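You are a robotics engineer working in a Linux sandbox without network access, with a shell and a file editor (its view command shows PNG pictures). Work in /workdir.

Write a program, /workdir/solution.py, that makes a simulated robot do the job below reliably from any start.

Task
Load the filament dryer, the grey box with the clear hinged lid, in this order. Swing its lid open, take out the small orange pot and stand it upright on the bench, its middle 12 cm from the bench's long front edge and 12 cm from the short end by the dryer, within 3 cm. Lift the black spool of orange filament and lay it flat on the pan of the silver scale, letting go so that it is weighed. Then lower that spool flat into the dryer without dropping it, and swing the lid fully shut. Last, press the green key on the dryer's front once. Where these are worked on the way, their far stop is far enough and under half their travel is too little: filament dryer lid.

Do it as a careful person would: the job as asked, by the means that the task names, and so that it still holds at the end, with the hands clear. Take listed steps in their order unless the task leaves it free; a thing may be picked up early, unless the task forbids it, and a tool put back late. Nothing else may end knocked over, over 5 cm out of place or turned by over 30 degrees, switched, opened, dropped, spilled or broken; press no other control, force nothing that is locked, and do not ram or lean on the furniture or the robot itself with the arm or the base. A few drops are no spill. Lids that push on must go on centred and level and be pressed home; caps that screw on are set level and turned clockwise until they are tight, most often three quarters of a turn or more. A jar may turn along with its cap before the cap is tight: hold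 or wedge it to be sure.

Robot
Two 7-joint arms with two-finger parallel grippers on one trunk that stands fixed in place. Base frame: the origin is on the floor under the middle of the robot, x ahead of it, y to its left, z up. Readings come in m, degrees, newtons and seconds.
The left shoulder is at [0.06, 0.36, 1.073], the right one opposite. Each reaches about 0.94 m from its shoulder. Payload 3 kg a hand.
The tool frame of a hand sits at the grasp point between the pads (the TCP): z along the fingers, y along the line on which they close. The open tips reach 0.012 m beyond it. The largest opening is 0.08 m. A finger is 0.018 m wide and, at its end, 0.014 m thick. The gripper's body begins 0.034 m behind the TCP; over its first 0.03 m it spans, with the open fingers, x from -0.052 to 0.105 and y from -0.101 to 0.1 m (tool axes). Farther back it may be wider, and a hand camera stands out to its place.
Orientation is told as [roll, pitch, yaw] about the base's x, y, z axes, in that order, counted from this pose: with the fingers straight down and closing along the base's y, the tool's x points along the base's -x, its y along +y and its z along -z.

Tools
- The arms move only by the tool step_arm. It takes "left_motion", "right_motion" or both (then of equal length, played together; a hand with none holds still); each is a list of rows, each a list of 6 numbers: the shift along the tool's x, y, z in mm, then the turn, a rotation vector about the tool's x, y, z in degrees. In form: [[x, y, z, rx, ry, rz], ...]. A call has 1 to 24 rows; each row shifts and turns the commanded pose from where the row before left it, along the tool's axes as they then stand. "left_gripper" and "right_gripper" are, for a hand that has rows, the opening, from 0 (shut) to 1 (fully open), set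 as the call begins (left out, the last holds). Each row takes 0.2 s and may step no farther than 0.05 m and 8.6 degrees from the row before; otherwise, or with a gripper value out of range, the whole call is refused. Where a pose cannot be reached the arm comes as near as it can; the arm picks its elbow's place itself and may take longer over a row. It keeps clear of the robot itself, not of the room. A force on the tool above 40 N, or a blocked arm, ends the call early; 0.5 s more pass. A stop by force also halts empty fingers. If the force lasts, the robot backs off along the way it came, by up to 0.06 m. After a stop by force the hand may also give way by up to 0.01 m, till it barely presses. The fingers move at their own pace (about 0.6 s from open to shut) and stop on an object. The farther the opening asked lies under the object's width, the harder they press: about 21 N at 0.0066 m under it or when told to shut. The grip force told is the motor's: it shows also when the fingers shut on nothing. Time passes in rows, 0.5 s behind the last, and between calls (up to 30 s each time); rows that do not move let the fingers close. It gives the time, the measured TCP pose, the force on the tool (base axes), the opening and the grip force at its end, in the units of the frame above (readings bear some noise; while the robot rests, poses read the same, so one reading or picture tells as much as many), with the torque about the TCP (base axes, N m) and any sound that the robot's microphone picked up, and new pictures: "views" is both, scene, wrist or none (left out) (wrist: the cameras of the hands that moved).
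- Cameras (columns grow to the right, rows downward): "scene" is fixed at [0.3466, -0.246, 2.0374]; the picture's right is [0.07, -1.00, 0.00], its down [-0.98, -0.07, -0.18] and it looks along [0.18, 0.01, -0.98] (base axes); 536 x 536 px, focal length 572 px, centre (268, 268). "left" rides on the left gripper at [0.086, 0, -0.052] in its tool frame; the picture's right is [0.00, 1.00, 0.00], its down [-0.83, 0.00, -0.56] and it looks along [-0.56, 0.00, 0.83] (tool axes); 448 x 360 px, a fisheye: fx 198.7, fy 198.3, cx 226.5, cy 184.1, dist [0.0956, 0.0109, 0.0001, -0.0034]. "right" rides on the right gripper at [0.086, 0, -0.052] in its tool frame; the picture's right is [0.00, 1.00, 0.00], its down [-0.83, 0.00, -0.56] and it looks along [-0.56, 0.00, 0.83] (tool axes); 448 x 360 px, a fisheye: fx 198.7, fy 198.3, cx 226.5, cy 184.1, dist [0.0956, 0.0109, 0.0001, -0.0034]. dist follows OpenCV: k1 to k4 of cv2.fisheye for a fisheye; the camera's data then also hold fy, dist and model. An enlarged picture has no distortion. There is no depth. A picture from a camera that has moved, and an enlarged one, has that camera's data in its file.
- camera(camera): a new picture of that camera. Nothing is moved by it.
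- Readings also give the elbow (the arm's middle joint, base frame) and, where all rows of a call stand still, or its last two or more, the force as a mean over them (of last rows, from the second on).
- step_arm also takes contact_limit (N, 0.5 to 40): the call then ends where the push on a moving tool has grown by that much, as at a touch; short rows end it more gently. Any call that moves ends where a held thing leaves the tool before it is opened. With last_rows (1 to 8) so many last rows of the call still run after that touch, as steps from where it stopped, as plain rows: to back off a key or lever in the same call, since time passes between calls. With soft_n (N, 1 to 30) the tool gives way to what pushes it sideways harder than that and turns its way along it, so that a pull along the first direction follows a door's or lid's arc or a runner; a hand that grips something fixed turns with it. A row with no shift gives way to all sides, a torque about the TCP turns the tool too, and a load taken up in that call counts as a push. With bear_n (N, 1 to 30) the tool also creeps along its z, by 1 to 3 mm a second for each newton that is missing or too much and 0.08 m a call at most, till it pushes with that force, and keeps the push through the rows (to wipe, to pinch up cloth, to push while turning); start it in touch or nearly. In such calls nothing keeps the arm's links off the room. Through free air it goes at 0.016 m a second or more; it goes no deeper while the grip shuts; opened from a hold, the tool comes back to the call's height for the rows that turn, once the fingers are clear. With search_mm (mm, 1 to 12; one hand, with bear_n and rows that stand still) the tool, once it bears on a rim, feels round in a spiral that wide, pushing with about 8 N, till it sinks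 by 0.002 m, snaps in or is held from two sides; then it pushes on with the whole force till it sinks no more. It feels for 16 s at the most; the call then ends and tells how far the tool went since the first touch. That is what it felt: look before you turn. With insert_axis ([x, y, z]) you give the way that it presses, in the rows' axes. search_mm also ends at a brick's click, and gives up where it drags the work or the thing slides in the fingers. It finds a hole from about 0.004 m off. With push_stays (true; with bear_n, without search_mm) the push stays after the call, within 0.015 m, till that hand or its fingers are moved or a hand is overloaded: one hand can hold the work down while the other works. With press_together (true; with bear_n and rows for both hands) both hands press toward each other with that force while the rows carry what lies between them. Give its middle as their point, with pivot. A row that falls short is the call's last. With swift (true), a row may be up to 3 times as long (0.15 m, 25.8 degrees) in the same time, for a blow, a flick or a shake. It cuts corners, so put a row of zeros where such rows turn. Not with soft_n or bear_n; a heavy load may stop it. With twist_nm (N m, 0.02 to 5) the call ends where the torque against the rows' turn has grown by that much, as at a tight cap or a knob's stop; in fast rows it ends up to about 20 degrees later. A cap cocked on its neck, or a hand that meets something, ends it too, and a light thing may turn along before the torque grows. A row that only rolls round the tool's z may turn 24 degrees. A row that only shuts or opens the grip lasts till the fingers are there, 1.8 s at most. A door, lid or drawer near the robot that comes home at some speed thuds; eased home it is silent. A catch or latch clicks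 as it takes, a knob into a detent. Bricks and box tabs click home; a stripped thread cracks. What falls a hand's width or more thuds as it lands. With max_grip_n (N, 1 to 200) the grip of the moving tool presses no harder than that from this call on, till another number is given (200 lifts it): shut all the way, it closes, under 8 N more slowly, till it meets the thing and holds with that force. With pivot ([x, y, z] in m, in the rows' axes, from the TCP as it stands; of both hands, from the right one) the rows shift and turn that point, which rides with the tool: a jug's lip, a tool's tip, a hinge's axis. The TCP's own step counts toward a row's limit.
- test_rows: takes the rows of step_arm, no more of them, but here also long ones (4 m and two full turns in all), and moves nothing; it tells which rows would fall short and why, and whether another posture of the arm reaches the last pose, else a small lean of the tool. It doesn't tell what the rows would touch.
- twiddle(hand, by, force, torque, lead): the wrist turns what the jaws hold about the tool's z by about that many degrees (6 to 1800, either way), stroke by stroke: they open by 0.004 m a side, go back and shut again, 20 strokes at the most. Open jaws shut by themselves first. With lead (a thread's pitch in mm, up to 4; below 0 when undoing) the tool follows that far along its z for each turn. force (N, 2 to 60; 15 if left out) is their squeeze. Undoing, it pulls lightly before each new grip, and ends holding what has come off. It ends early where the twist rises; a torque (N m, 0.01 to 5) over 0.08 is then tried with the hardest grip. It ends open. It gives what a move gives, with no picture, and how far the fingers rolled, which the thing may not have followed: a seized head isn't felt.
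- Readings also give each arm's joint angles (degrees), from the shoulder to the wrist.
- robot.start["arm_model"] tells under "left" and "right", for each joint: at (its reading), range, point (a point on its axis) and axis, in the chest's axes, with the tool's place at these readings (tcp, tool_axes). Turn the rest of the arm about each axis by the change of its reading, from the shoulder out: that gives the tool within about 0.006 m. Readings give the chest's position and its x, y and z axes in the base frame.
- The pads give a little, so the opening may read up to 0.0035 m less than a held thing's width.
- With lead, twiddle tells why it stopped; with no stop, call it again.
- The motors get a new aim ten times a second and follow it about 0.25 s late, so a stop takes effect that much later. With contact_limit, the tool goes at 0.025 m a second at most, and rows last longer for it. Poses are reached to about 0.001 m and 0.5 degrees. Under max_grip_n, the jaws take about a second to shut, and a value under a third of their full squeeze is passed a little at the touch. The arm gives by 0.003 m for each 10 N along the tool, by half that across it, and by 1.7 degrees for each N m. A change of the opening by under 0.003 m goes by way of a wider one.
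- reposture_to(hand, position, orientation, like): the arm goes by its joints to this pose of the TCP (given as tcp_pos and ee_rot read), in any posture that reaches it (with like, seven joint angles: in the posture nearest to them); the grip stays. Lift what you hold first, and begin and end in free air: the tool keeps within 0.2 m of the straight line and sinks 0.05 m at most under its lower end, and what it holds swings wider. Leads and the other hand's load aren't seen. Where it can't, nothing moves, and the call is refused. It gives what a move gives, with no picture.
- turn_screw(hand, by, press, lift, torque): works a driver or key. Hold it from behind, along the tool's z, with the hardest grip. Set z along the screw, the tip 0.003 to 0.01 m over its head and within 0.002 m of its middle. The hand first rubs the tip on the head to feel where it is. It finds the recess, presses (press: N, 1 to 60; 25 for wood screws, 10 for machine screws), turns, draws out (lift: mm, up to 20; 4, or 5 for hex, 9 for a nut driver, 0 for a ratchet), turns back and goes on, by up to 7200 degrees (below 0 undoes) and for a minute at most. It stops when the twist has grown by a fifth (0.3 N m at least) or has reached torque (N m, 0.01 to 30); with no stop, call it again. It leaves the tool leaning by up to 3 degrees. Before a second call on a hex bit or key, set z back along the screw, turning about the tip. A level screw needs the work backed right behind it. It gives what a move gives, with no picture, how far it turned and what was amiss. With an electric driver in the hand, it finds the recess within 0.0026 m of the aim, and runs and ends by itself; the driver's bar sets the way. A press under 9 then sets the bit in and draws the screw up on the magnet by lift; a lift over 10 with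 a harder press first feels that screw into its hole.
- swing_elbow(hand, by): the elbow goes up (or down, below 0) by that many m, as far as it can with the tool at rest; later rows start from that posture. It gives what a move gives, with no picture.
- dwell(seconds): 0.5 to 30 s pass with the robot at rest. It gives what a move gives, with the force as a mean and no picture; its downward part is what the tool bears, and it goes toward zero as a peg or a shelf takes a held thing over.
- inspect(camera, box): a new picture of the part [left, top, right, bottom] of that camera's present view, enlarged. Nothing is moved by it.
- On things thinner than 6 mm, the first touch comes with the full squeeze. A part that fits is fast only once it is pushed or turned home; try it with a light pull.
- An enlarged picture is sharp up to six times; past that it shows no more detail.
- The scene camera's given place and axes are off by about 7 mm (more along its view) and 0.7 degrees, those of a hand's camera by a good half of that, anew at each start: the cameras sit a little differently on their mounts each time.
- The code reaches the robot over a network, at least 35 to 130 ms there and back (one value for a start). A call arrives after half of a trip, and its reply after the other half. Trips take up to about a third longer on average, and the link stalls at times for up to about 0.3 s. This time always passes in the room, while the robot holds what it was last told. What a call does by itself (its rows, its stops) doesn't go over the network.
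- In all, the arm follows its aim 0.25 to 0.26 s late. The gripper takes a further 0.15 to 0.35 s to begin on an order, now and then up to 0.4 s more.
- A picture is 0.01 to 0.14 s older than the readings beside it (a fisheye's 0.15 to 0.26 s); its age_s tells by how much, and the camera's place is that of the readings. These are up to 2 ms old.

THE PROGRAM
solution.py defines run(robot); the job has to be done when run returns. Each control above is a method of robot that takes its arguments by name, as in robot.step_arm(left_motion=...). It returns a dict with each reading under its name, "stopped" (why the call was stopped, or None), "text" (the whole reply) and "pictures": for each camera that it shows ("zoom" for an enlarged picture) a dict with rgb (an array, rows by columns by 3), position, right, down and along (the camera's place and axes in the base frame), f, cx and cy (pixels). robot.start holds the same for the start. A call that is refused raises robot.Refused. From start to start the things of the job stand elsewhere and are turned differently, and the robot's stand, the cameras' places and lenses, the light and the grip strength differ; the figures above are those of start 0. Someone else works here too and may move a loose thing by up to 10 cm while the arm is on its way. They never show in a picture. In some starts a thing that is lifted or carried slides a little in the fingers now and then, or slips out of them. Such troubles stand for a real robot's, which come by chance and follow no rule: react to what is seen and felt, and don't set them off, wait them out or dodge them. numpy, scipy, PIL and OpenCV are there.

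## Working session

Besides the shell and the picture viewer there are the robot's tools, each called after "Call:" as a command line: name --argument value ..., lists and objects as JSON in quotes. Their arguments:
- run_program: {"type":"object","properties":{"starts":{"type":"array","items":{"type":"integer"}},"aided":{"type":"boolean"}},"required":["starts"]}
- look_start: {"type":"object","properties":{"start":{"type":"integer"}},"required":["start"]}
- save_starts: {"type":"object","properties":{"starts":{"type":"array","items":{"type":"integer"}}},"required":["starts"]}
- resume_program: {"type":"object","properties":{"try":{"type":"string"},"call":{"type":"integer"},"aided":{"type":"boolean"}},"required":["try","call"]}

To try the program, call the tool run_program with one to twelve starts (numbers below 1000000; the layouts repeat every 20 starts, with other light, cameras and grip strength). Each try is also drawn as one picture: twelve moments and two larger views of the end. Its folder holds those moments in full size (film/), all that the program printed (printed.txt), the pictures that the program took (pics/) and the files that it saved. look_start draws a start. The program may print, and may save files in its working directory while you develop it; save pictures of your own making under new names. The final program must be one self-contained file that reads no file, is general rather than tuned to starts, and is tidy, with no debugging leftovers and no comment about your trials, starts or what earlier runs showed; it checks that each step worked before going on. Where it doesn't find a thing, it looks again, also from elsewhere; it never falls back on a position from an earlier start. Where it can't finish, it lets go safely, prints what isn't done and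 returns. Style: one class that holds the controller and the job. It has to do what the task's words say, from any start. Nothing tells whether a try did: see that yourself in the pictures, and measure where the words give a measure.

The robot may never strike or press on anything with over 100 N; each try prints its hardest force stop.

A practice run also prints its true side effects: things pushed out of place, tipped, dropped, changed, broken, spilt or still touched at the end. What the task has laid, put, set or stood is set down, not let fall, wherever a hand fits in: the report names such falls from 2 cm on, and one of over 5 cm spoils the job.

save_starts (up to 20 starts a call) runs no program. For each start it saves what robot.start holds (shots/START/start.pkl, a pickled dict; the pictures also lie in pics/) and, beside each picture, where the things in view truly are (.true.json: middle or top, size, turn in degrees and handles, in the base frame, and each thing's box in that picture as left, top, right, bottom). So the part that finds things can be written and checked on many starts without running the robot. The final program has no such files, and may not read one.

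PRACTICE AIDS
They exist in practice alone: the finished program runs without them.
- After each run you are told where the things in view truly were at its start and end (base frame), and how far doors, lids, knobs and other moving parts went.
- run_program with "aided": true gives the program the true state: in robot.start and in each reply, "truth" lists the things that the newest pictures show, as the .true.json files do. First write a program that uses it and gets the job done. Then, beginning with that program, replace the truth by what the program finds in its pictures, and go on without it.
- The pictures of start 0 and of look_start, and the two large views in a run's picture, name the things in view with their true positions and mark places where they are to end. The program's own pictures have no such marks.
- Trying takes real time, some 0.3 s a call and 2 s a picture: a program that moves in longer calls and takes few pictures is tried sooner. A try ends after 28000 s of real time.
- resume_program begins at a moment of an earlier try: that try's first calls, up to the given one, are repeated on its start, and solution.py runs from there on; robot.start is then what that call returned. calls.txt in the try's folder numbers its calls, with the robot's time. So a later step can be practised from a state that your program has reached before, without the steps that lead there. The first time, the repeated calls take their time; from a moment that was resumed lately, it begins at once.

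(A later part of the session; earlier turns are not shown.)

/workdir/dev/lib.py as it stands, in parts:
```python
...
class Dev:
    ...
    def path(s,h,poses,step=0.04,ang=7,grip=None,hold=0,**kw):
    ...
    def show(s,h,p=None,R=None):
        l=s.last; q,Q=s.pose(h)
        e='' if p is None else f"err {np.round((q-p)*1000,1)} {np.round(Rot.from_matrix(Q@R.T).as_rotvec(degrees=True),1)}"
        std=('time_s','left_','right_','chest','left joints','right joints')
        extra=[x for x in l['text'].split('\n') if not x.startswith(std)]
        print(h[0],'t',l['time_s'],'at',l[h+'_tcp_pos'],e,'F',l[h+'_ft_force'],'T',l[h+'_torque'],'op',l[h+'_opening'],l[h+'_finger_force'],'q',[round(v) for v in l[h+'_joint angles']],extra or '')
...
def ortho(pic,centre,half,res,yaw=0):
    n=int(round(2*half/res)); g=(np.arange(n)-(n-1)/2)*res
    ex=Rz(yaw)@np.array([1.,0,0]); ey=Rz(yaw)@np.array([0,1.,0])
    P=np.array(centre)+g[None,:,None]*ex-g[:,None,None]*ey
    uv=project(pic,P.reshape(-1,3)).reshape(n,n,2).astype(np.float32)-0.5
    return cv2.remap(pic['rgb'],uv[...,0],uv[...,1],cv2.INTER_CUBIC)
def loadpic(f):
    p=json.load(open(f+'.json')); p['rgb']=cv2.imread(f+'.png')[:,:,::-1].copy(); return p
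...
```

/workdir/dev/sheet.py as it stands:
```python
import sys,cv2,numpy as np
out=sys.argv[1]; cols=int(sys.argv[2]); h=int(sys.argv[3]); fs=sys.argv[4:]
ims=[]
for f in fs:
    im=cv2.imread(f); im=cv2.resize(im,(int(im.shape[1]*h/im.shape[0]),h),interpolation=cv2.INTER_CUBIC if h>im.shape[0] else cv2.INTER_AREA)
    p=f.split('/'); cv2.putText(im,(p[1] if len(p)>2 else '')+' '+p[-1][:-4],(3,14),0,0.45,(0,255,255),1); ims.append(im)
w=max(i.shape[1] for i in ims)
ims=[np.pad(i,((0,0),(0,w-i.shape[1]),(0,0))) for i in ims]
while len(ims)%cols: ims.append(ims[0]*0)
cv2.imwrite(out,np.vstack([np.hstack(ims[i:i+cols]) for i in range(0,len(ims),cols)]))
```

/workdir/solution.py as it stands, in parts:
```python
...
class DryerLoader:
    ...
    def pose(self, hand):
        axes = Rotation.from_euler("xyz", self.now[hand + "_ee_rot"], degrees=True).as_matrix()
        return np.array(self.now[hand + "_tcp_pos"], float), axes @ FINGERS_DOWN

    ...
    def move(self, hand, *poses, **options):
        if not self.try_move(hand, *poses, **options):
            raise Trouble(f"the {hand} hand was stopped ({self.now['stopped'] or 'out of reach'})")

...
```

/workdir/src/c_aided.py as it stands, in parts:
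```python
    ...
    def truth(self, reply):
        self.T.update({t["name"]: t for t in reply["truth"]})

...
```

View /tmp/s.png

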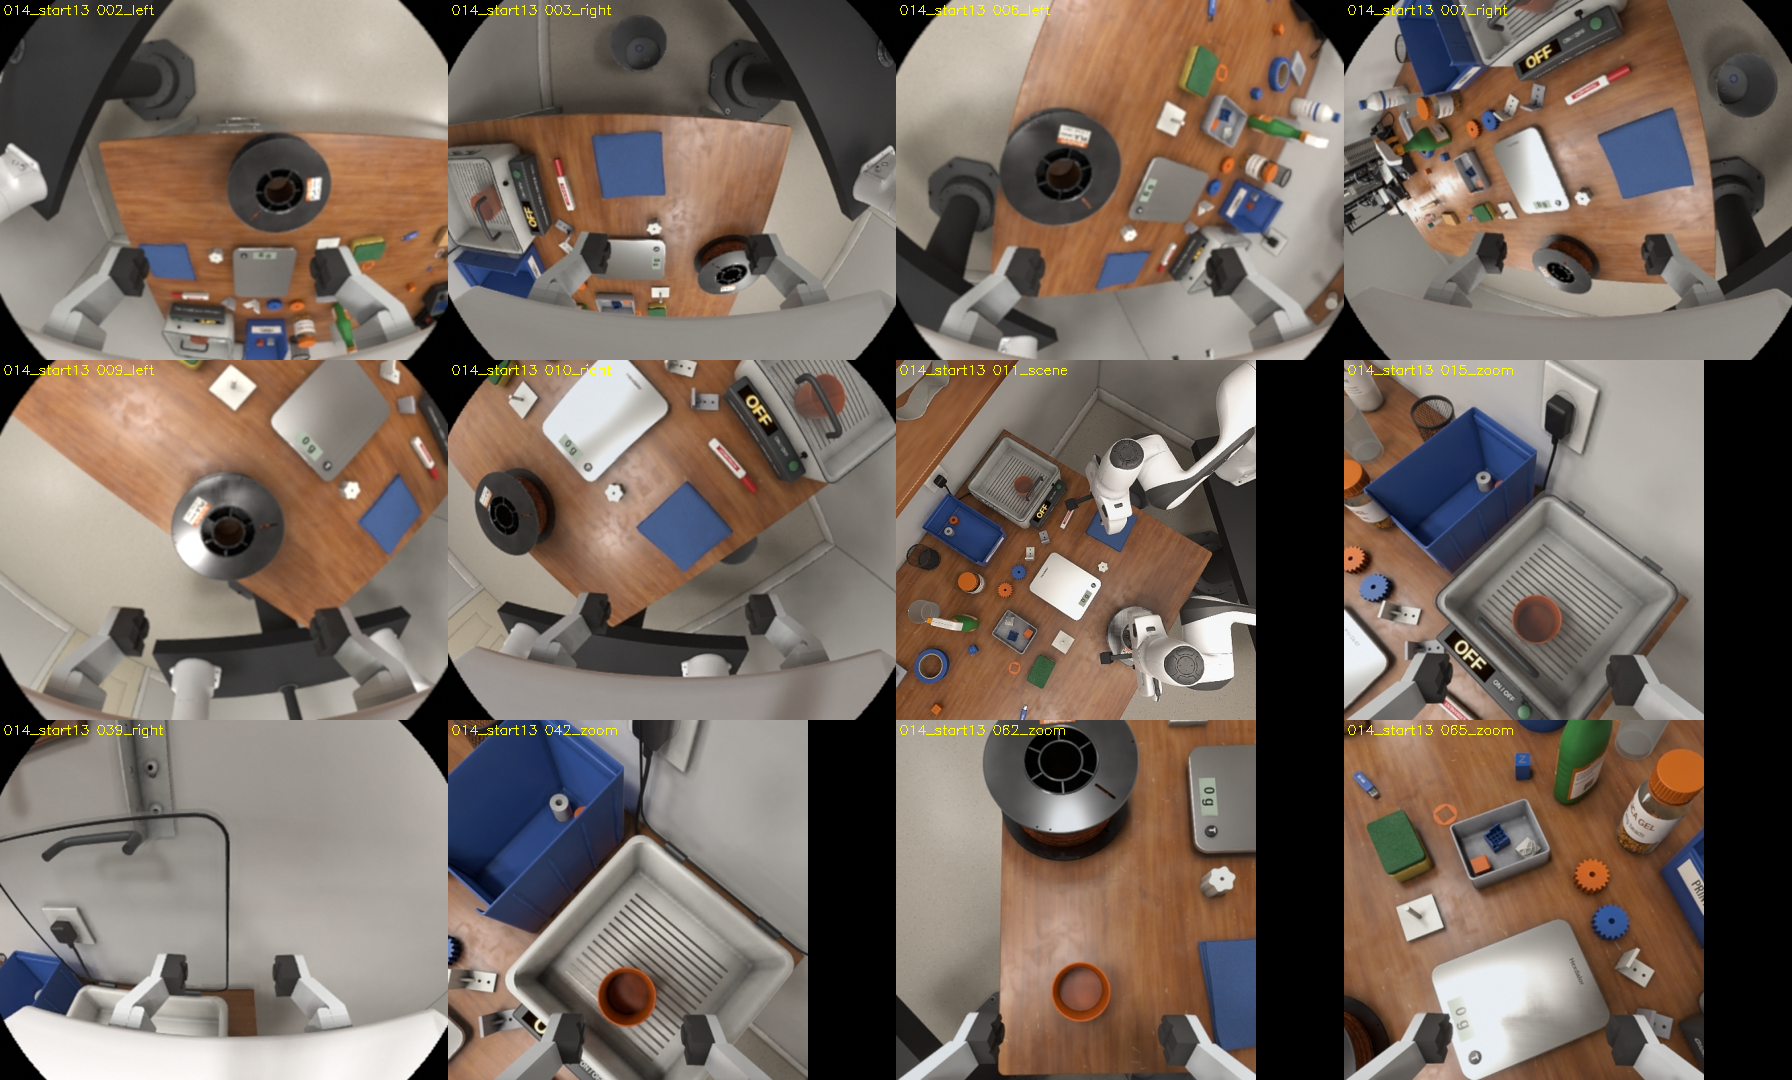

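View /tmp/s2.png

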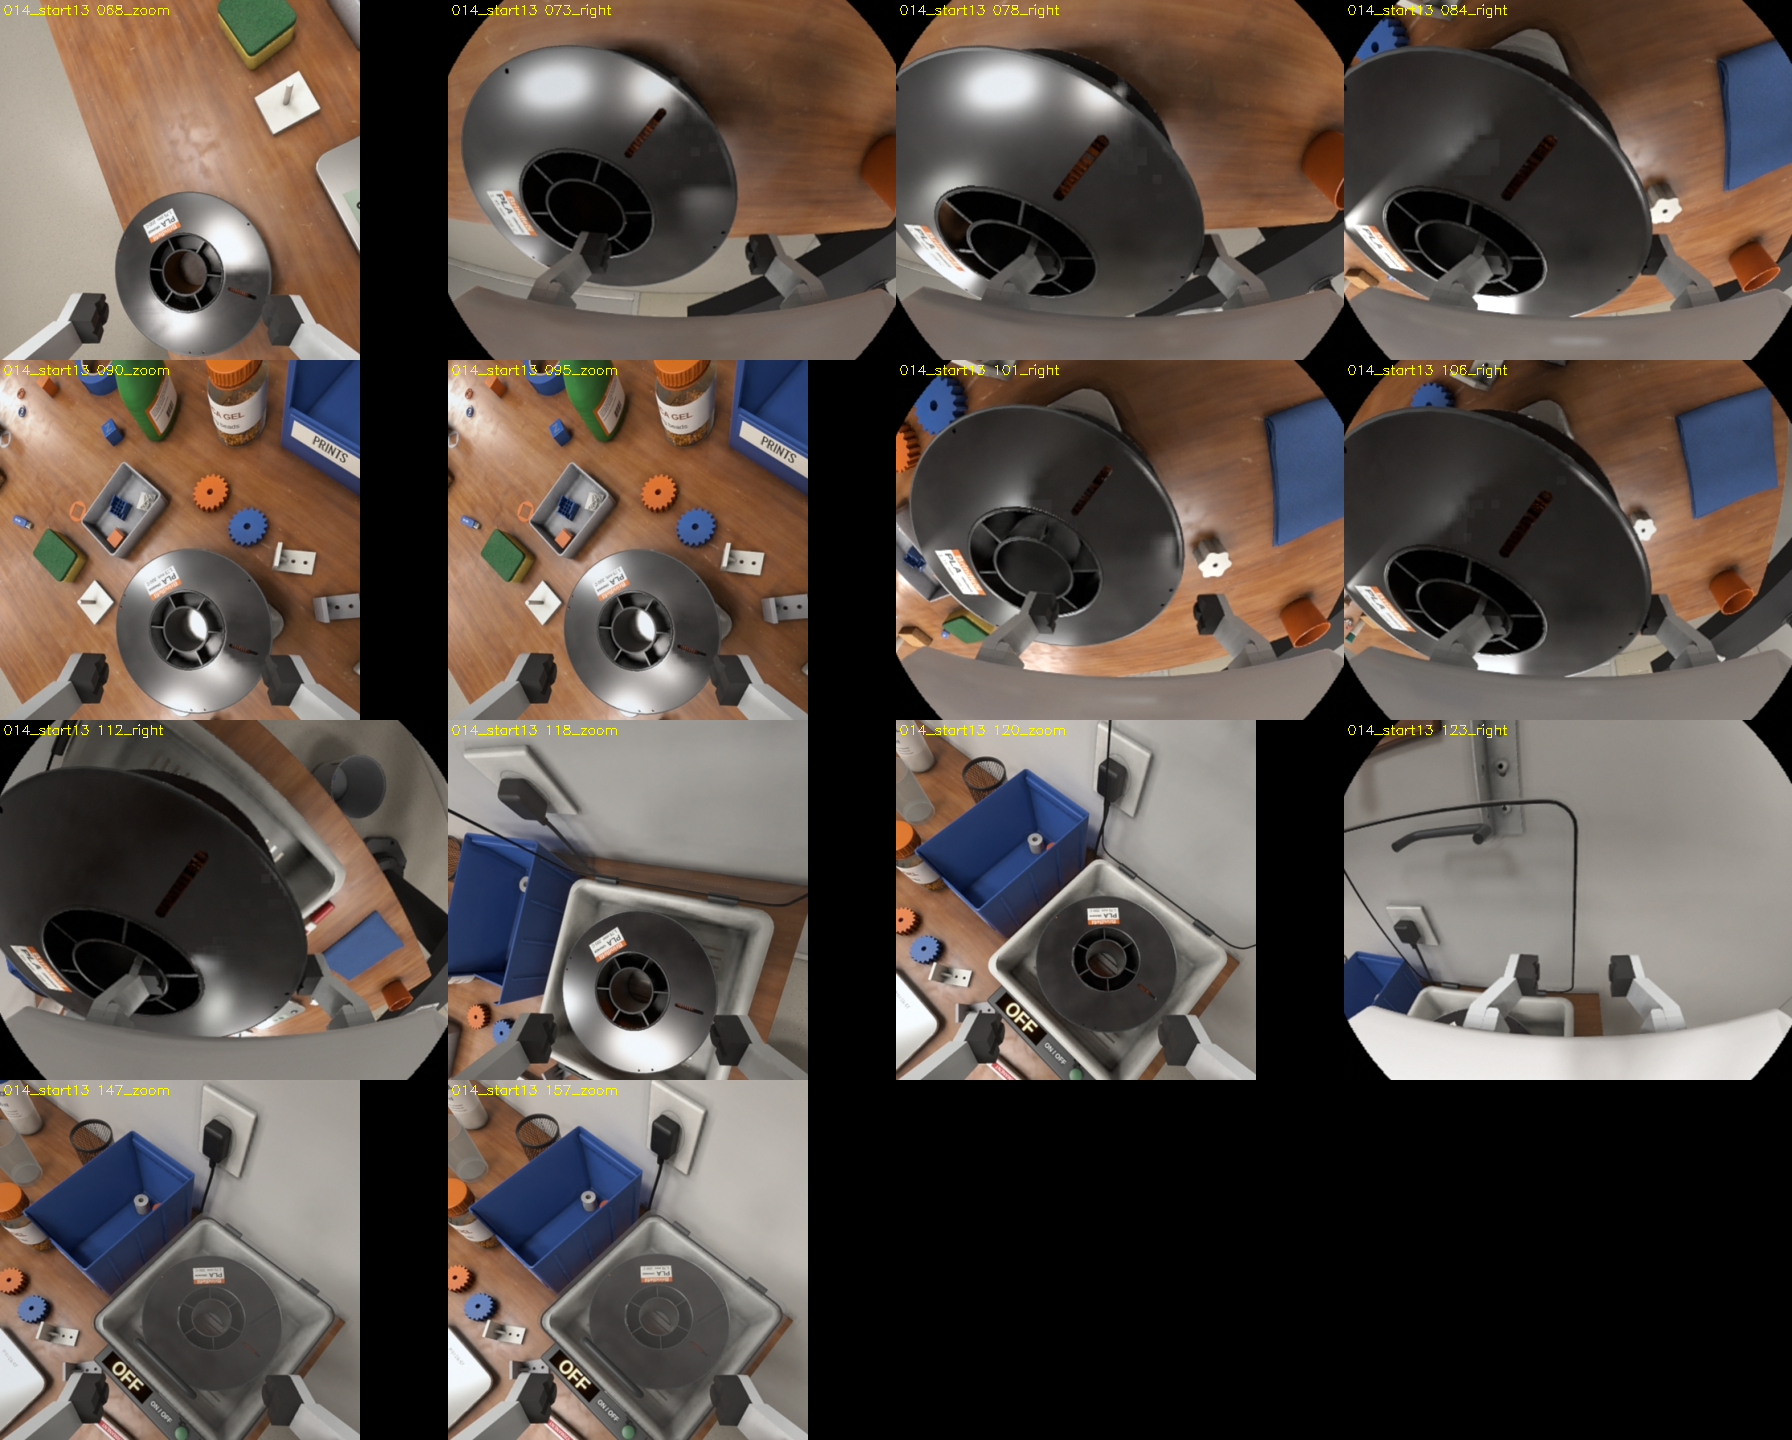

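```bash
cd /workdir; tail -18 runs/014_start13/log.txt | cut -c1-520; python3 - <<'E'
import json
T=json.load(open('runs/014_start13/truth.json'))
for n,st,tr in (T[-2],T[-1]):
    print(n,st)
    for t in tr:
        if 'dryer' in t['name']: print('  ',t)
E
tail -12 runs/014_start13/calls.txt | cut -c1-300
```

```text
112 shut_lid>follow_lid>set_fingers step_arm r t=218.3 p=[0.8583, -0.3914, 1.0098] F=[0.3, 0.0, -1.5] T=[-0.02, 0.02, -0.01] w=0.0138/0.8 q=[47, 58, -63, 90, -67, 20, -143] 
113 shut_lid>follow_lid step_arm r t=220.4 p=[0.8647, -0.3974, 1.0023] F=[-0.2, 1.4, -0.6] T=[0.02, 0.06, 0.06] w=0.0132/0.1 q=[29, 44, -38, 87, -47, 24, -177] 
114 shut_lid>follow_lid>set_fingers step_arm r t=222.6 p=[0.8646, -0.3984, 1.002] F=[-0.5, -0.7, -2.1] T=[0.04, 0.07, 0.0] w=0.0597/0.1 q=[29, 44, -38, 87, -47, 24, -178] 
115 shut_lid>follow_lid step_arm r t=229.5 p=[0.8127, -0.3451, 0.8714] F=[-0.3, 0.2, 0.0] T=[0.01, -0.01, 0.04] w=0.0598/0.0 q=[30, 47, -32, 95, -43, 20, -175] ['heard: thud']
116 shut_lid step_arm r t=230.7 p=[0.8041, -0.3332, 0.8731] F=[-0.5, -0.2, -0.2] T=[0.01, -0.03, -0.03] w=0.0598/0.0 q=[32, 46, -32, 97, -44, 20, -173] 
117 shut_lid step_arm r t=231.6 p=[0.7915, -0.3217, 0.9135] F=[0.6, 0.1, -0.2] T=[0.01, 0.01, 0.01] w=0.0598/0.0 q=[35, 40, -34, 101, -43, 23, -175] 
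118 shut_lid>find_dryer>travel step_arm r t=235.7 p=[0.815, -0.3929, 1.0491] F=[-0.4, 0.9, 0.3] T=[0.0, 0.0, -0.04] w=0.08/0.0 q=[-6, 25, 2, 109, -14, -5, -168] 
119 shut_lid>find_dryer>zoom inspect
120 press_key>travel step_arm r t=241.9 p=[0.7714, -0.3889, 0.9986] F=[0.3, 0.2, 0.1] T=[0.02, 0.01, 0.0] w=0.0/22.7 q=[51, 38, -56, 108, 33, 23, -36] 
121 press_key>travel step_arm r t=244.9 p=[0.7555, -0.3866, 0.8708] F=[0.5, -0.5, 0.0] T=[0.0, 0.0, 0.02] w=0.0/22.9 q=[54, 58, -58, 105, 50, 28, 21] 
122 press_key>settle step_arm r t=245.8 p=[0.7535, -0.3893, 0.871] F=[-1.4, 0.5, 0.0] T=[0.0, -0.02, -0.01] w=0.0/23.0 q=[54, 58, -58, 105, 50, 28, 21] 
123 press_key step_arm r t=249.2 p=[0.7532, -0.3885, 0.8381] F=[0.9, -0.2, 2.0] T=[0.04, 0.0, -0.02] w=0.0/23.0 q=[51, 60, -55, 104, 51, 26, 21] ['heard: click, click', "stopped in row 13 (right hand): the force on the tool changed by as much as was asked; the commanded pose now lies on the row's line, as far along as the tool got"]
124 press_key step_arm r t=250.2 p=[0.752, -0.3887, 0.8785] F=[-0.1, 0.1, 0.0] T=[0.0, 0.0, 0.0] w=0.0/22.7 q=[54, 57, -58, 106, 48, 28, 21] 
125 press_key>set_fingers step_arm r t=252.2 p=[0.752, -0.389, 0.8785] F=[0.1, -0.2, -0.5] T=[-0.02, 0.01, -0.02] w=0.08/0.1 q=[54, 57, -58, 106, 48, 28, 21] 
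126 press_key>find_dryer>travel step_arm r t=257.5 p=[0.7944, -0.3913, 1.0259] F=[0.5, -1.1, -0.7] T=[-0.02, 0.01, 0.02] w=0.08/0.1 q=[24, 26, -27, 110, 12, 8, -109] 
127 press_key>find_dryer>travel step_arm r t=260.9 p=[0.8156, -0.3934, 1.0484] F=[0.5, 0.2, 0.3] T=[0.02, -0.01, 0.02] w=0.08/0.0 q=[-6, 25, 2, 109, -12, -4, -170] 
128 press_key>find_dryer>zoom inspect
129 park>travel step_arm r t=264.9 p=[0.4788, -0.3989, 1.1534] F=[0.3, 0.1, -0.4] T=[0.01, -0.02, 0.04] w=0.08/0.1 q=[-13, -25, 6, 132, 3, 73, -122] 
119 ['shut_lid', 'find_dryer', 'zoom']
   {'name': 'filament dryer lid', 'centre': [0.901, -0.434, 0.879], 'handles': [[0.838, -0.371, 0.91]], 'moves': 'turns', 'axis': [0.71, 0.71, 0.0], 'pivot': [0.996, -0.529, 0.866], 'now': -0.0, 'shut_open': [0.0, 100.0]}
   {'name': 'filament dryer well', 'top': [0.905, -0.438, 0.794], 'size': [0.224, 0.224], 'yaw': -135.0}
   {'name': 'filament dryer key', 'centre': [0.752, -0.387, 0.823], 'handles': [[0.752, -0.387, 0.826]], 'moves': 'slides', 'axis': [0.0, 0.0, -1.0], 'now': -0.0, 'shut_open': [0.0, 0.003]}
   {'name': 'filament dryer', 'centre': [0.891, -0.424, 0.812], 'size': [0.25, 0.29, 0.104], 'yaw': -135.0, 'tilt': 0, 'foot_top_z': [0.76, 0.864]}
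   {'name': 'filament dryer plug', 'centre': [1.151, -0.458, 0.93], 'size': [0.036, 0.04, 0.043], 'yaw': -135.0, 'tilt': 90, 'foot_top_z': [0.91, 0.95]}
   {'name': 'filament dryer cord', 'centre': [1.077, -0.48, 0.791], 'corners': [[1.149, -0.443, 0.815], [1.146, -0.441, 0.786], [0.952, -0.57, 0.78], [0.952, -0.57, 0.78]], 'top_z': 0.9}
128 ['press_key', 'find_dryer', 'zoom']
   {'name': 'filament dryer lid', 'centre': [0.901, -0.434, 0.879], 'handles': [[0.838, -0.371, 0.91]], 'moves': 'turns', 'axis': [0.71, 0.71, 0.0], 'pivot': [0.996, -0.529, 0.866], 'now': -0.0, 'shut_open': [0.0, 100.0]}
   {'name': 'filament dryer well', 'top': [0.905, -0.438, 0.794], 'size': [0.224, 0.224], 'yaw': -135.0}
   {'name': 'filament dryer key', 'centre': [0.752, -0.387, 0.823], 'handles': [[0.752, -0.387, 0.826]], 'moves': 'slides', 'axis': [0.0, 0.0, -1.0], 'now': -0.0, 'shut_open': [0.0, 0.003]}
   {'name': 'filament dryer', 'centre': [0.891, -0.424, 0.812], 'size': [0.25, 0.29, 0.104], 'yaw': -135.0, 'tilt': 0, 'foot_top_z': [0.76, 0.864]}
   {'name': 'filament dryer plug', 'centre': [1.151, -0.458, 0.93], 'size': [0.036, 0.04, 0.043], 'yaw': -135.0, 'tilt': 90, 'foot_top_z': [0.91, 0.95]}
   {'name': 'filament dryer cord', 'centre': [1.077, -0.48, 0.791], 'corners': [[1.149, -0.443, 0.815], [1.146, -0.441, 0.786], [0.952, -0.57, 0.78], [0.952, -0.57, 0.78]], 'top_z': 0.9}
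118 235.7 s step_arm
119 235.8 s inspect
120 241.9 s step_arm
121 244.9 s step_arm
122 245.8 s step_arm
123 249.2 s step_arm
124 250.2 s step_arm
125 252.2 s step_arm
126 257.5 s step_arm
127 260.9 s step_arm
128 260.9 s inspect
129 264.9 s step_arm
```

View /workdir/runs/014_start13/film.png

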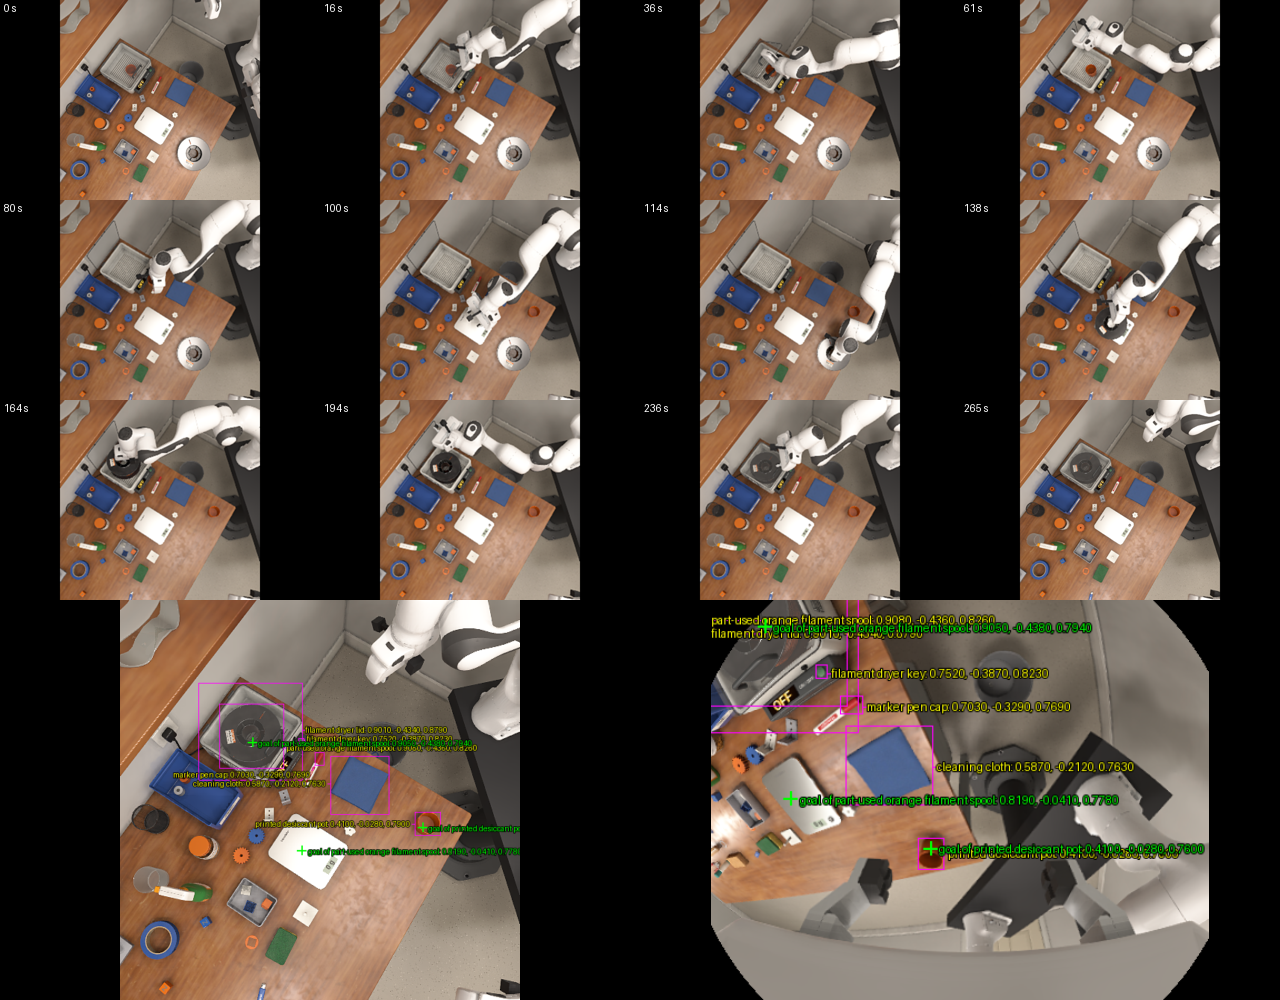

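```bash
cd /workdir; cat dev/mk.sh; ls dev; cat > dev/e20.py <<'E'
def run(robot):
    d=Dev(robot); h='right'
    p,R=d.pose(h); d.show(h)
    def look():
        robot.camera(camera='right'); t=d.truth('right'); print('   key',t.get('filament dryer key',{}).get('now'))
    look()
    d.move(h,[p[0],p[1],0.8425],R,step=0.004,hold=2)
    for z in np.arange(0.842,0.8355,-0.0007):
        d.move(h,[p[0],p[1],z],R,hold=2); t=d.truth('scene'); print('   key',t.get('filament dryer key',{}).get('now'))
    look()
    for z in np.arange(0.837,0.843,0.001):
        d.move(h,[p[0],p[1],z],R,hold=2); t=d.truth('scene'); print('   key',t.get('filament dryer key',{}).get('now'))
    d.move(h,p+[0,0,0.06],R,hold=2); look()
    robot.dwell(seconds=5); look(); robot.inspect(camera='scene',box=[100,100,300,300])
E
sh dev/mk.sh e20; tail -3 solution.py
```

```text
#!/bin/bash
cd /workdir; (cat dev/lib.py; grep -v "^import sys\|^from lib" dev/geo.py; cat dev/$1.py) > solution.py
e1.py
e10.py
e11.py
e12.py
e2.py
e3.py
e4.py
e5.py
e6.py
e7.py
e8.py
e9.py
geo.py
lib.py
m0.png
m1.png
m2.png
m3.png
m4.png
mk.sh
mont.py
o.png
p1.py
p2.py
s.png
sheet.py
truth.py
        d.move(h,[p[0],p[1],z],R,hold=2); t=d.truth('scene'); print('   key',t.get('filament dryer key',{}).get('now'))
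    d.move(h,p+[0,0,0.06],R,hold=2); look()
    robot.dwell(seconds=5); look(); robot.inspect(camera='scene',box=[100,100,300,300])
```

Call:
resume_program --try "014_start13" --call 122 --aided true

```text
start 13: the program ran to its end; ended at 277 s after 46 calls; force stops 0; side effects: none; picture: runs/015_start13/film.png
truly, at the start (base frame, m): filament dryer lid middle [0.901, -0.434, 0.879], turned to -0.0 degrees (shut 0.0, open 100.0); printed desiccant pot middle [0.877, -0.41, 0.824], turned -135.0 degrees; bench front strip top [1.004, 0.552, 0.76], turned -135.0 degrees; part-used orange filament spool middle [0.604, 0.195, 0.792], turned 139.0 degrees; kitchen scale pan top [0.819, -0.041, 0.778], turned -135.0 degrees; filament dryer well top [0.905, -0.438, 0.794], turned -135.0 degrees; filament dryer key middle [0.752, -0.387, 0.823], slid to -0.0 (shut 0.0, open 0.003)
truly, at the end (base frame, m): filament dryer lid middle [0.901, -0.434, 0.879], turned to -0.0 degrees (shut 0.0, open 100.0); printed desiccant pot middle [0.41, -0.028, 0.79], turned -88.0 degrees; bench front strip top [1.004, 0.552, 0.76], turned -135.0 degrees; part-used orange filament spool middle [0.908, -0.436, 0.826], turned 90.0 degrees; kitchen scale pan top [0.819, -0.041, 0.778], turned -135.0 degrees; filament dryer well top [0.905, -0.438, 0.794], turned -135.0 degrees; filament dryer key middle [0.752, -0.387, 0.823], slid to -0.0 (shut 0.0, open 0.003); marker pen cap middle [0.703, -0.329, 0.769], turned 51.0 degrees; filament dryer middle [0.891, -0.424, 0.812], turned -135.0 degrees; marker pen middle [0.737, -0.287, 0.769], turned 51.0 degrees; printed bracket middle [0.845, -0.223, 0.78], turned -84.0 degrees; cleaning cloth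 middle [0.587, -0.212, 0.763], its own corners [[0.58, -0.104, 0.761], [0.575, -0.109, 0.763], [0.579, -0.111, 0.764], [0.583, -0.111, 0.766]], 27% lying open; printed bracket middle [0.909, -0.173, 0.78], turned -101.0 degrees; filament dryer cord middle [1.077, -0.48, 0.791]; printed knob middle [0.658, -0.064, 0.772], turned -33.0 degrees; printed gear middle [0.962, -0.113, 0.768], turned -118.0 degrees
truly, parts that move: filament dryer lid turns from 0 (shut) to 100 (open) degrees: -0 at the start, -0 to 84.3 on the way, -0 at the end; filament dryer key slides from 0 (shut) to 3 (open) mm: -0 at the start, -0 to 3 on the way, -0 at the end; kitchen scale tare button slides from 0 (shut) to 2 (open) mm: -0 at the start, -0 to -0 on the way, -0 at the end
 key 0.0005
r t 254.7 at [0.7529, -0.3883, 0.8397] err [-0.3  0.7  0.5] [0. 0. 0.] F [0.7, -1.1, 1.9] T [-0.01, -0.01, 0.0] op 0.0 22.7 q [52, 60, -55, 104, 51, 26, 21] 
   key 0.0014
r t 255.9 at [0.7529, -0.3883, 0.8392] err [-0.3  0.7  0.7] [-0.1 -0.1 -0. ] F [0.1, -0.7, 1.7] T [-0.02, 0.01, -0.01] op 0.0 23.0 q [52, 60, -55, 104, 51, 26, 21] ['heard: click']
   key 0.0019
r t 257.1 at [0.752, -0.388, 0.8381] err [-1.2  1.   0.3] [-0.1 -0.1 -0. ] F [0.4, -0.7, 2.4] T [0.02, 0.03, 0.0] op 0.0 23.0 q [52, 60, -55, 104, 52, 26, 21] ['heard: click']
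   key 0.0026
r t 258.6 at [0.7517, -0.3885, 0.8378] err [-1.5  0.5  0.7] [0. 0. 0.] F [0.5, 1.5, 3.0] T [0.06, -0.03, -0.02] op 0.0 22.6 q [52, 60, -55, 104, 52, 26, 20] 
   key 0.003
r t 259.9 at [0.7515, -0.3887, 0.8377] err [-1.7  0.3  1.3] [-0.1 -0.1 -0.1] F [-0.4, -0.4, 4.0] T [0.0, -0.02, 0.0] op 0.0 22.7 q [52, 60, -55, 104, 52, 25, 20] 
   key 0.003
r t 261.1 at [0.7515, -0.3887, 0.8377] err [-1.7  0.3  2. ] [-0.1 -0.1 -0.1] F [0.5, -0.1, 4.6] T [0.01, 0.0, 0.03] op 0.0 22.9 q [52, 60, -55, 104, 52, 25, 20] 
   key 0.003
   key 0.003
r t 262.4 at [0.7513, -0.389, 0.8377] err [-1.9  0.   0.7] [0. 0. 0.] F [1.0, 1.9, 2.6] T [0.02, 0.03, 0.01] op 0.0 23.1 q [51, 60, -55, 104, 52, 25, 20] 
   key 0.003
r t 263.7 at [0.7521, -0.3892, 0.8385] err [-1.1 -0.2  0.5] [0. 0. 0.] F [-0.6, 1.0, 1.8] T [0.02, 0.0, 0.01] op 0.0 22.6 q [51, 60, -55, 104, 51, 26, 20] ['heard: click']
   key 0.0024
r t 264.9 at [0.7521, -0.3892, 0.839] err [-1.1 -0.2  0. ] [-0.1 -0.1 -0. ] F [0.7, 0.1, 0.8] T [0.0, -0.01, -0.05] op 0.0 22.7 q [52, 60, -55, 104, 51, 26, 20] 
   key 0.0019
r t 266.2 at [0.7531, -0.3901, 0.8404] err [-0.1 -1.1  0.4] [0. 0. 0.] F [0.3, -0.1, 0.7] T [0.01, -0.01, -0.03] op 0.0 22.6 q [51, 60, -55, 104, 51, 26, 20] 
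   key 0.0001
r t 267.4 at [0.7529, -0.3903, 0.8418] err [-0.3 -1.3  0.8] [0. 0. 0.] F [-0.1, -0.5, -0.5] T [-0.03, 0.01, 0.01] op 0.0 22.1 q [51, 60, -55, 104, 51, 26, 20] 
   key -0.0
r t 268.7 at [0.7522, -0.39, 0.8416] err [-1.  -1.  -0.4] [0. 0. 0.] F [-0.5, 0.1, -0.1] T [0.02, -0.04, 0.02] op 0.0 22.4 q [52, 60, -55, 104, 51, 26, 20] 
   key -0.0
r t 269.9 at [0.7514, -0.3883, 0.8427] err [-1.8  0.7 -0.3] [0. 0. 0.] F [-0.6, -0.4, 0.3] T [0.01, 0.01, 0.01] op 0.0 22.8 q [52, 61, -56, 104, 53, 26, 20] 
   key -0.0
r t 271.5 at [0.7554, -0.3903, 0.9301] err [ 2.2 -1.3 -0.9] [0. 0. 0.] F [-1.0, 0.1, 0.0] T [-0.03, -0.02, 0.0] op 0.0 22.6 q [57, 54, -64, 106, 46, 33, 22] 
   key -0.0
   key -0.0
```

```bash
cd /workdir; cat runs/015_start13/printed.txt | head -14 | cut -c1-200; ls runs/015_start13/pics | grep png | tr '\n' ' '; python3 - <<'E'
import sys,glob; sys.path.insert(0,'dev')
from lib import *
ims=[]
for f in sorted(glob.glob('runs/015_start13/pics/*.png')):
    p=loadpic(f[:-4]); 
    if 'scene' in f or 'right' in f:
        im=ortho(p,[0.79,-0.35,0.82],0.09,0.001,45)[:,:,::-1].copy(); cv2.putText(im,f.split('/')[-1][:-4],(2,12),0,0.4,(0,255,255)); ims.append(im)
while len(ims)%9: ims.append(ims[0]*0)
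cv2.imwrite('/tmp/s.png',np.vstack([np.hstack(ims[i:i+9]) for i in range(0,len(ims),9)]))
E
```

```text
r t 245.8 at [0.7532, -0.389, 0.871]  F [0.4, 0.0, -0.5] T [0.01, -0.02, 0.02] op 0.0 22.7 q [54, 58, -58, 105, 50, 28, 21] 
   key -0.0
r t 248.5 at [0.7521, -0.3895, 0.8423] err [-1.1 -0.5 -0.2] [0. 0. 0.] F [-0.4, 0.2, 0.1] T [-0.01, 0.01, 0.01] op 0.0 22.9 q [52, 60, -55, 104, 51, 26, 20] 
r t 249.7 at [0.7521, -0.3895, 0.8424] err [-1.1 -0.5  0.4] [0. 0. 0.] F [-0.2, 0.3, 0.7] T [-0.01, -0.02, 0.01] op 0.0 23.3 q [52, 60, -55, 104, 51, 26, 20] 
   key -0.0
r t 250.9 at [0.7521, -0.3885, 0.8415] err [-1.1  0.5  0.2] [0. 0. 0.] F [-0.1, 0.0, -0.5] T [-0.01, -0.01, -0.03] op 0.0 22.8 q [52, 60, -55, 104, 51, 26, 20] 
   key -0.0
r t 252.2 at [0.7528, -0.3885, 0.841] err [-0.4  0.5  0.4] [0. 0. 0.] F [0.5, 0.5, 0.1] T [0.01, 0.03, 0.01] op 0.0 22.4 q [52, 60, -55, 104, 51, 26, 21] 
   key -0.0
r t 253.4 at [0.7529, -0.3883, 0.8404] err [-0.3  0.7  0.5] [0. 0. 0.] F [-0.5, -0.6, 2.1] T [0.0, -0.03, -0.01] op 0.0 22.4 q [52, 60, -55, 104, 51, 26, 21] 
   key 0.0005
r t 254.7 at [0.7529, -0.3883, 0.8397] err [-0.3  0.7  0.5] [0. 0. 0.] F [0.7, -1.1, 1.9] T [-0.01, -0.01, 0.0] op 0.0 22.7 q [52, 60, -55, 104, 51, 26, 21] 
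   key 0.0014
r t 255.9 at [0.7529, -0.3883, 0.8392] err [-0.3  0.7  0.7] [-0.1 -0.1 -0. ] F [0.1, -0.7, 1.7] T [-0.02, 0.01, -0.01] op 0.0 23.0 q [52, 60, -55, 104, 51, 26, 21] ['heard: click']
152_right.png 153_right.png 157_scene.png 159_scene.png 161_scene.png 163_scene.png 165_scene.png 167_scene.png 169_scene.png 171_scene.png 173_scene.png 175_scene.png 176_right.png 177_right.png 179_scene.png 181_scene.png 183_scene.png 185_scene.png 187_scene.png 189_scene.png 191_scene.png 193_right.png 194_right.png 196_right.png 197_right.png 198_zoom.png 
```

View /tmp/s.png

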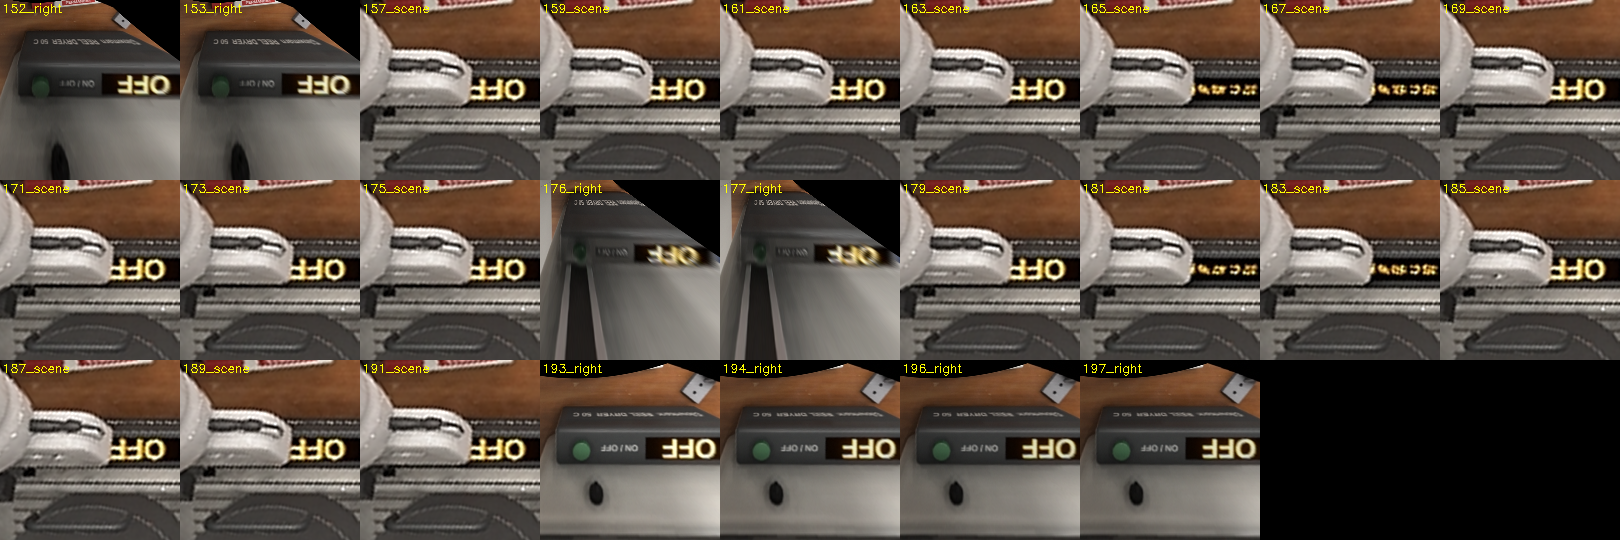

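```bash
cd /workdir; cat > dev/e21.py <<'E'
def run(robot):
    d=Dev(robot); h='right'
    p,R=d.pose(h); d.show(h)
    def look(tag):
        o=robot.inspect(camera='right',box=[200,90,380,270]); t={t['name']:t for t in o['truth']}
        print('   ',tag,'key',t.get('filament dryer key',{}).get('now'))
    look('before')
    d.move(h,[p[0],p[1],0.8425],R,step=0.004,hold=2)
    # A: to part travel, hold, release
    d.move(h,[p[0],p[1],0.8392],R,step=0.001,hold=2); look('A held')
    for i in range(3):
        d.last=robot.dwell(seconds=1); d.show(h); look('A held')
    d.move(h,[p[0],p[1],0.846],R,hold=2); look('A released')
    # B: one quick row down, one up
    for i in range(3):
        d.path(h,[([p[0],p[1],0.8365],R),([p[0],p[1],0.8365],R),([p[0],p[1],0.8365],R),([p[0],p[1],0.846],R)],hold=2); look('B released')
    # C: quick down, hold, look, quick up
    for i in range(2):
        d.move(h,[p[0],p[1],0.8365],R,hold=2); look('C held')
        d.move(h,[p[0],p[1],0.846],R,hold=2); look('C released')
E
sh dev/mk.sh e21
```

```text
(no output)
```

Call:
resume_program --try "014_start13" --call 122 --aided true

```text
start 13: the program ran to its end; ended at 267 s after 26 calls; force stops 0; side effects: none; picture: runs/016_start13/film.png
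truly, at the start (base frame, m): filament dryer lid middle [0.901, -0.434, 0.879], turned to -0.0 degrees (shut 0.0, open 100.0); printed desiccant pot middle [0.877, -0.41, 0.824], turned -135.0 degrees; bench front strip top [1.004, 0.552, 0.76], turned -135.0 degrees; part-used orange filament spool middle [0.604, 0.195, 0.792], turned 139.0 degrees; kitchen scale pan top [0.819, -0.041, 0.778], turned -135.0 degrees; filament dryer well top [0.905, -0.438, 0.794], turned -135.0 degrees; filament dryer key middle [0.752, -0.387, 0.823], slid to -0.0 (shut 0.0, open 0.003)
truly, at the end (base frame, m): filament dryer lid middle [0.901, -0.434, 0.879], turned to -0.0 degrees (shut 0.0, open 100.0); printed desiccant pot middle [0.41, -0.028, 0.79], turned -88.0 degrees; part-used orange filament spool middle [0.908, -0.436, 0.826], turned 90.0 degrees; kitchen scale pan top [0.819, -0.041, 0.778], turned -135.0 degrees; filament dryer key middle [0.752, -0.387, 0.823], slid to -0.0 (shut 0.0, open 0.003); marker pen cap middle [0.703, -0.329, 0.769], turned 51.0 degrees; marker pen middle [0.737, -0.287, 0.769], turned 51.0 degrees; filament dryer middle [0.891, -0.424, 0.812], turned -135.0 degrees; printed bracket middle [0.845, -0.223, 0.78], turned -84.0 degrees; cleaning cloth middle [0.587, -0.212, 0.763], its own corners [[0.58, -0.104, 0.761], [0.575, -0.109, 0.763], [0.579, -0.111, 0.764], [0.583, -0.111, 0.766]], 27% lying open; printed bracket middle [0.909, -0.173, 0.78], turned -101.0 degrees; filament dryer cord middle [1.077, -0.48, 0.791]; printed knob middle [0.658, -0.064, 0.772], turned -33.0 degrees; printed gear middle [0.962, -0.113, 0.768], turned -118.0 degrees; kitchen scale middle [0.806, -0.028, 0.769], turned -135.0 degrees; parts bin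 middle [1.11, -0.29, 0.822], turned -135.0 degrees
truly, parts that move: filament dryer lid turns from 0 (shut) to 100 (open) degrees: -0 at the start, -0 to -0 on the way, -0 at the end; filament dryer key slides from 0 (shut) to 3 (open) mm: -0 at the start, -0 to 3 on the way, -0 at the end
r t 245.8 at [0.7532, -0.389, 0.871]  F [0.4, 0.0, -0.5] T [0.01, -0.02, 0.02] op 0.0 22.7 q [54, 58, -58, 105, 50, 28, 21] 
    before key -0.0
r t 248.5 at [0.7527, -0.3898, 0.8421] err [-0.5 -0.8 -0.4] [0. 0. 0.] F [-0.4, 0.2, 0.1] T [-0.01, 0.01, 0.01] op 0.0 22.9 q [52, 60, -55, 104, 51, 26, 20] 
r t 250.2 at [0.7517, -0.3891, 0.8397] err [-1.5 -0.1  0.5] [-0.1 -0.1 -0. ] F [0.5, 0.0, 0.7] T [0.04, 0.01, 0.0] op 0.0 22.5 q [52, 60, -55, 104, 52, 26, 20] 
    A held key 0.0012
r t 251.8 at [0.7517, -0.3891, 0.8397]  F [0.4, -0.2, 1.6] T [0.02, 0.01, 0.01] op 0.0 22.4 q [52, 60, -55, 104, 52, 26, 20] 
    A held key 0.0012
r t 253.5 at [0.7517, -0.389, 0.8397]  F [-0.5, -0.6, 2.2] T [-0.02, -0.01, -0.01] op 0.0 22.9 q [52, 60, -55, 104, 52, 26, 20] 
    A held key 0.0012
r t 255.1 at [0.7517, -0.389, 0.8397]  F [0.0, -0.2, 1.4] T [0.0, 0.02, -0.03] op 0.0 22.7 q [52, 60, -55, 104, 52, 26, 20] 
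    A held key 0.0012
r t 256.4 at [0.7517, -0.3885, 0.8462] err [-1.5  0.5  0.2] [0. 0. 0.] F [0.2, 0.1, 1.0] T [0.05, -0.01, 0.0] op 0.0 22.5 q [52, 60, -56, 105, 51, 26, 21] 
    A released key -0.0
r t 258.3 at [0.7525, -0.3892, 0.8463] err [-0.7 -0.2  0.3] [0. 0. 0.] F [0.5, -0.3, 0.4] T [0.01, -0.02, -0.03] op 0.0 22.1 q [52, 60, -56, 104, 52, 27, 20] ['heard: click']
    B released key -0.0
r t 260.1 at [0.7522, -0.3891, 0.8448] err [-1.  -0.1 -1.2] [0. 0. 0.] F [-0.2, -0.3, 0.2] T [0.0, 0.03, -0.04] op 0.0 22.9 q [52, 60, -56, 104, 52, 26, 20] ['heard: click, click']
    B released key -0.0
r t 262.0 at [0.7517, -0.3871, 0.8434] err [-1.5  1.9 -2.6] [0. 0. 0.] F [-0.3, 0.2, 0.2] T [-0.04, -0.01, 0.0] op 0.0 22.7 q [52, 60, -56, 105, 52, 26, 20] ['heard: click']
    B released key -0.0
r t 263.2 at [0.7514, -0.387, 0.8375] err [-1.8  2.   1. ] [-0.1 -0.1 -0. ] F [-0.5, 0.3, 4.6] T [0.03, 0.05, 0.03] op 0.0 22.5 q [52, 61, -55, 104, 52, 26, 20] ['heard: click']
    C held key 0.003
r t 264.5 at [0.7509, -0.3877, 0.8449] err [-2.3  1.3 -1.1] [0. 0. 0.] F [0.9, 0.3, 0.6] T [0.01, -0.03, 0.01] op 0.0 22.9 q [52, 60, -56, 105, 51, 26, 20] 
    C released key -0.0
r t 265.7 at [0.7509, -0.3883, 0.8375] err [-2.3  0.7  1. ] [-0.  -0.1  0. ] F [0.2, 1.9, 4.9] T [0.03, -0.02, 0.01] op 0.0 23.0 q [52, 60, -55, 105, 52, 25, 20] ['heard: click']
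    C held key 0.003
r t 266.9 at [0.7505, -0.3886, 0.8447] err [-2.7  0.4 -1.3] [0. 0. 0.] F [0.0, 0.5, -0.2] T [0.0, 0.01, -0.04] op 0.0 22.8 q [52, 60, -55, 105, 51, 26, 20] 
    C released key -0.0
```

```bash
cd /workdir; r=$(ls -d runs/* | tail -1); cat $r/printed.txt | cut -c1-200; python3 dev/sheet.py /tmp/s.png 7 240 $r/pics/*zoom.png
```

```text
r t 245.8 at [0.7532, -0.389, 0.871]  F [0.4, 0.0, -0.5] T [0.01, -0.02, 0.02] op 0.0 22.7 q [54, 58, -58, 105, 50, 28, 21] 
    before key -0.0
r t 248.5 at [0.7527, -0.3898, 0.8421] err [-0.5 -0.8 -0.4] [0. 0. 0.] F [-0.4, 0.2, 0.1] T [-0.01, 0.01, 0.01] op 0.0 22.9 q [52, 60, -55, 104, 51, 26, 20] 
r t 250.2 at [0.7517, -0.3891, 0.8397] err [-1.5 -0.1  0.5] [-0.1 -0.1 -0. ] F [0.5, 0.0, 0.7] T [0.04, 0.01, 0.0] op 0.0 22.5 q [52, 60, -55, 104, 52, 26, 20] 
    A held key 0.0012
r t 251.8 at [0.7517, -0.3891, 0.8397]  F [0.4, -0.2, 1.6] T [0.02, 0.01, 0.01] op 0.0 22.4 q [52, 60, -55, 104, 52, 26, 20] 
    A held key 0.0012
r t 253.5 at [0.7517, -0.389, 0.8397]  F [-0.5, -0.6, 2.2] T [-0.02, -0.01, -0.01] op 0.0 22.9 q [52, 60, -55, 104, 52, 26, 20] 
    A held key 0.0012
r t 255.1 at [0.7517, -0.389, 0.8397]  F [0.0, -0.2, 1.4] T [0.0, 0.02, -0.03] op 0.0 22.7 q [52, 60, -55, 104, 52, 26, 20] 
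    A held key 0.0012
r t 256.4 at [0.7517, -0.3885, 0.8462] err [-1.5  0.5  0.2] [0. 0. 0.] F [0.2, 0.1, 1.0] T [0.05, -0.01, 0.0] op 0.0 22.5 q [52, 60, -56, 105, 51, 26, 21] 
    A released key -0.0
r t 258.3 at [0.7525, -0.3892, 0.8463] err [-0.7 -0.2  0.3] [0. 0. 0.] F [0.5, -0.3, 0.4] T [0.01, -0.02, -0.03] op 0.0 22.1 q [52, 60, -56, 104, 52, 27, 20] ['heard: click']
    B released key -0.0
r t 260.1 at [0.7522, -0.3891, 0.8448] err [-1.  -0.1 -1.2] [0. 0. 0.] F [-0.2, -0.3, 0.2] T [0.0, 0.03, -0.04] op 0.0 22.9 q [52, 60, -56, 104, 52, 26, 20] ['heard: click, click']
    B released key -0.0
r t 262.0 at [0.7517, -0.3871, 0.8434] err [-1.5  1.9 -2.6] [0. 0. 0.] F [-0.3, 0.2, 0.2] T [-0.04, -0.01, 0.0] op 0.0 22.7 q [52, 60, -56, 105, 52, 26, 20] ['heard: click']
    B released key -0.0
r t 263.2 at [0.7514, -0.387, 0.8375] err [-1.8  2.   1. ] [-0.1 -0.1 -0. ] F [-0.5, 0.3, 4.6] T [0.03, 0.05, 0.03] op 0.0 22.5 q [52, 61, -55, 104, 52, 26, 20] ['heard: click']
    C held key 0.003
r t 264.5 at [0.7509, -0.3877, 0.8449] err [-2.3  1.3 -1.1] [0. 0. 0.] F [0.9, 0.3, 0.6] T [0.01, -0.03, 0.01] op 0.0 22.9 q [52, 60, -56, 105, 51, 26, 20] 
    C released key -0.0
r t 265.7 at [0.7509, -0.3883, 0.8375] err [-2.3  0.7  1. ] [-0.  -0.1  0. ] F [0.2, 1.9, 4.9] T [0.03, -0.02, 0.01] op 0.0 23.0 q [52, 60, -55, 105, 52, 25, 20] ['heard: click']
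    C held key 0.003
r t 266.9 at [0.7505, -0.3886, 0.8447] err [-2.7  0.4 -1.3] [0. 0. 0.] F [0.0, 0.5, -0.2] T [0.0, 0.01, -0.04] op 0.0 22.8 q [52, 60, -55, 105, 51, 26, 20] 
    C released key -0.0
```

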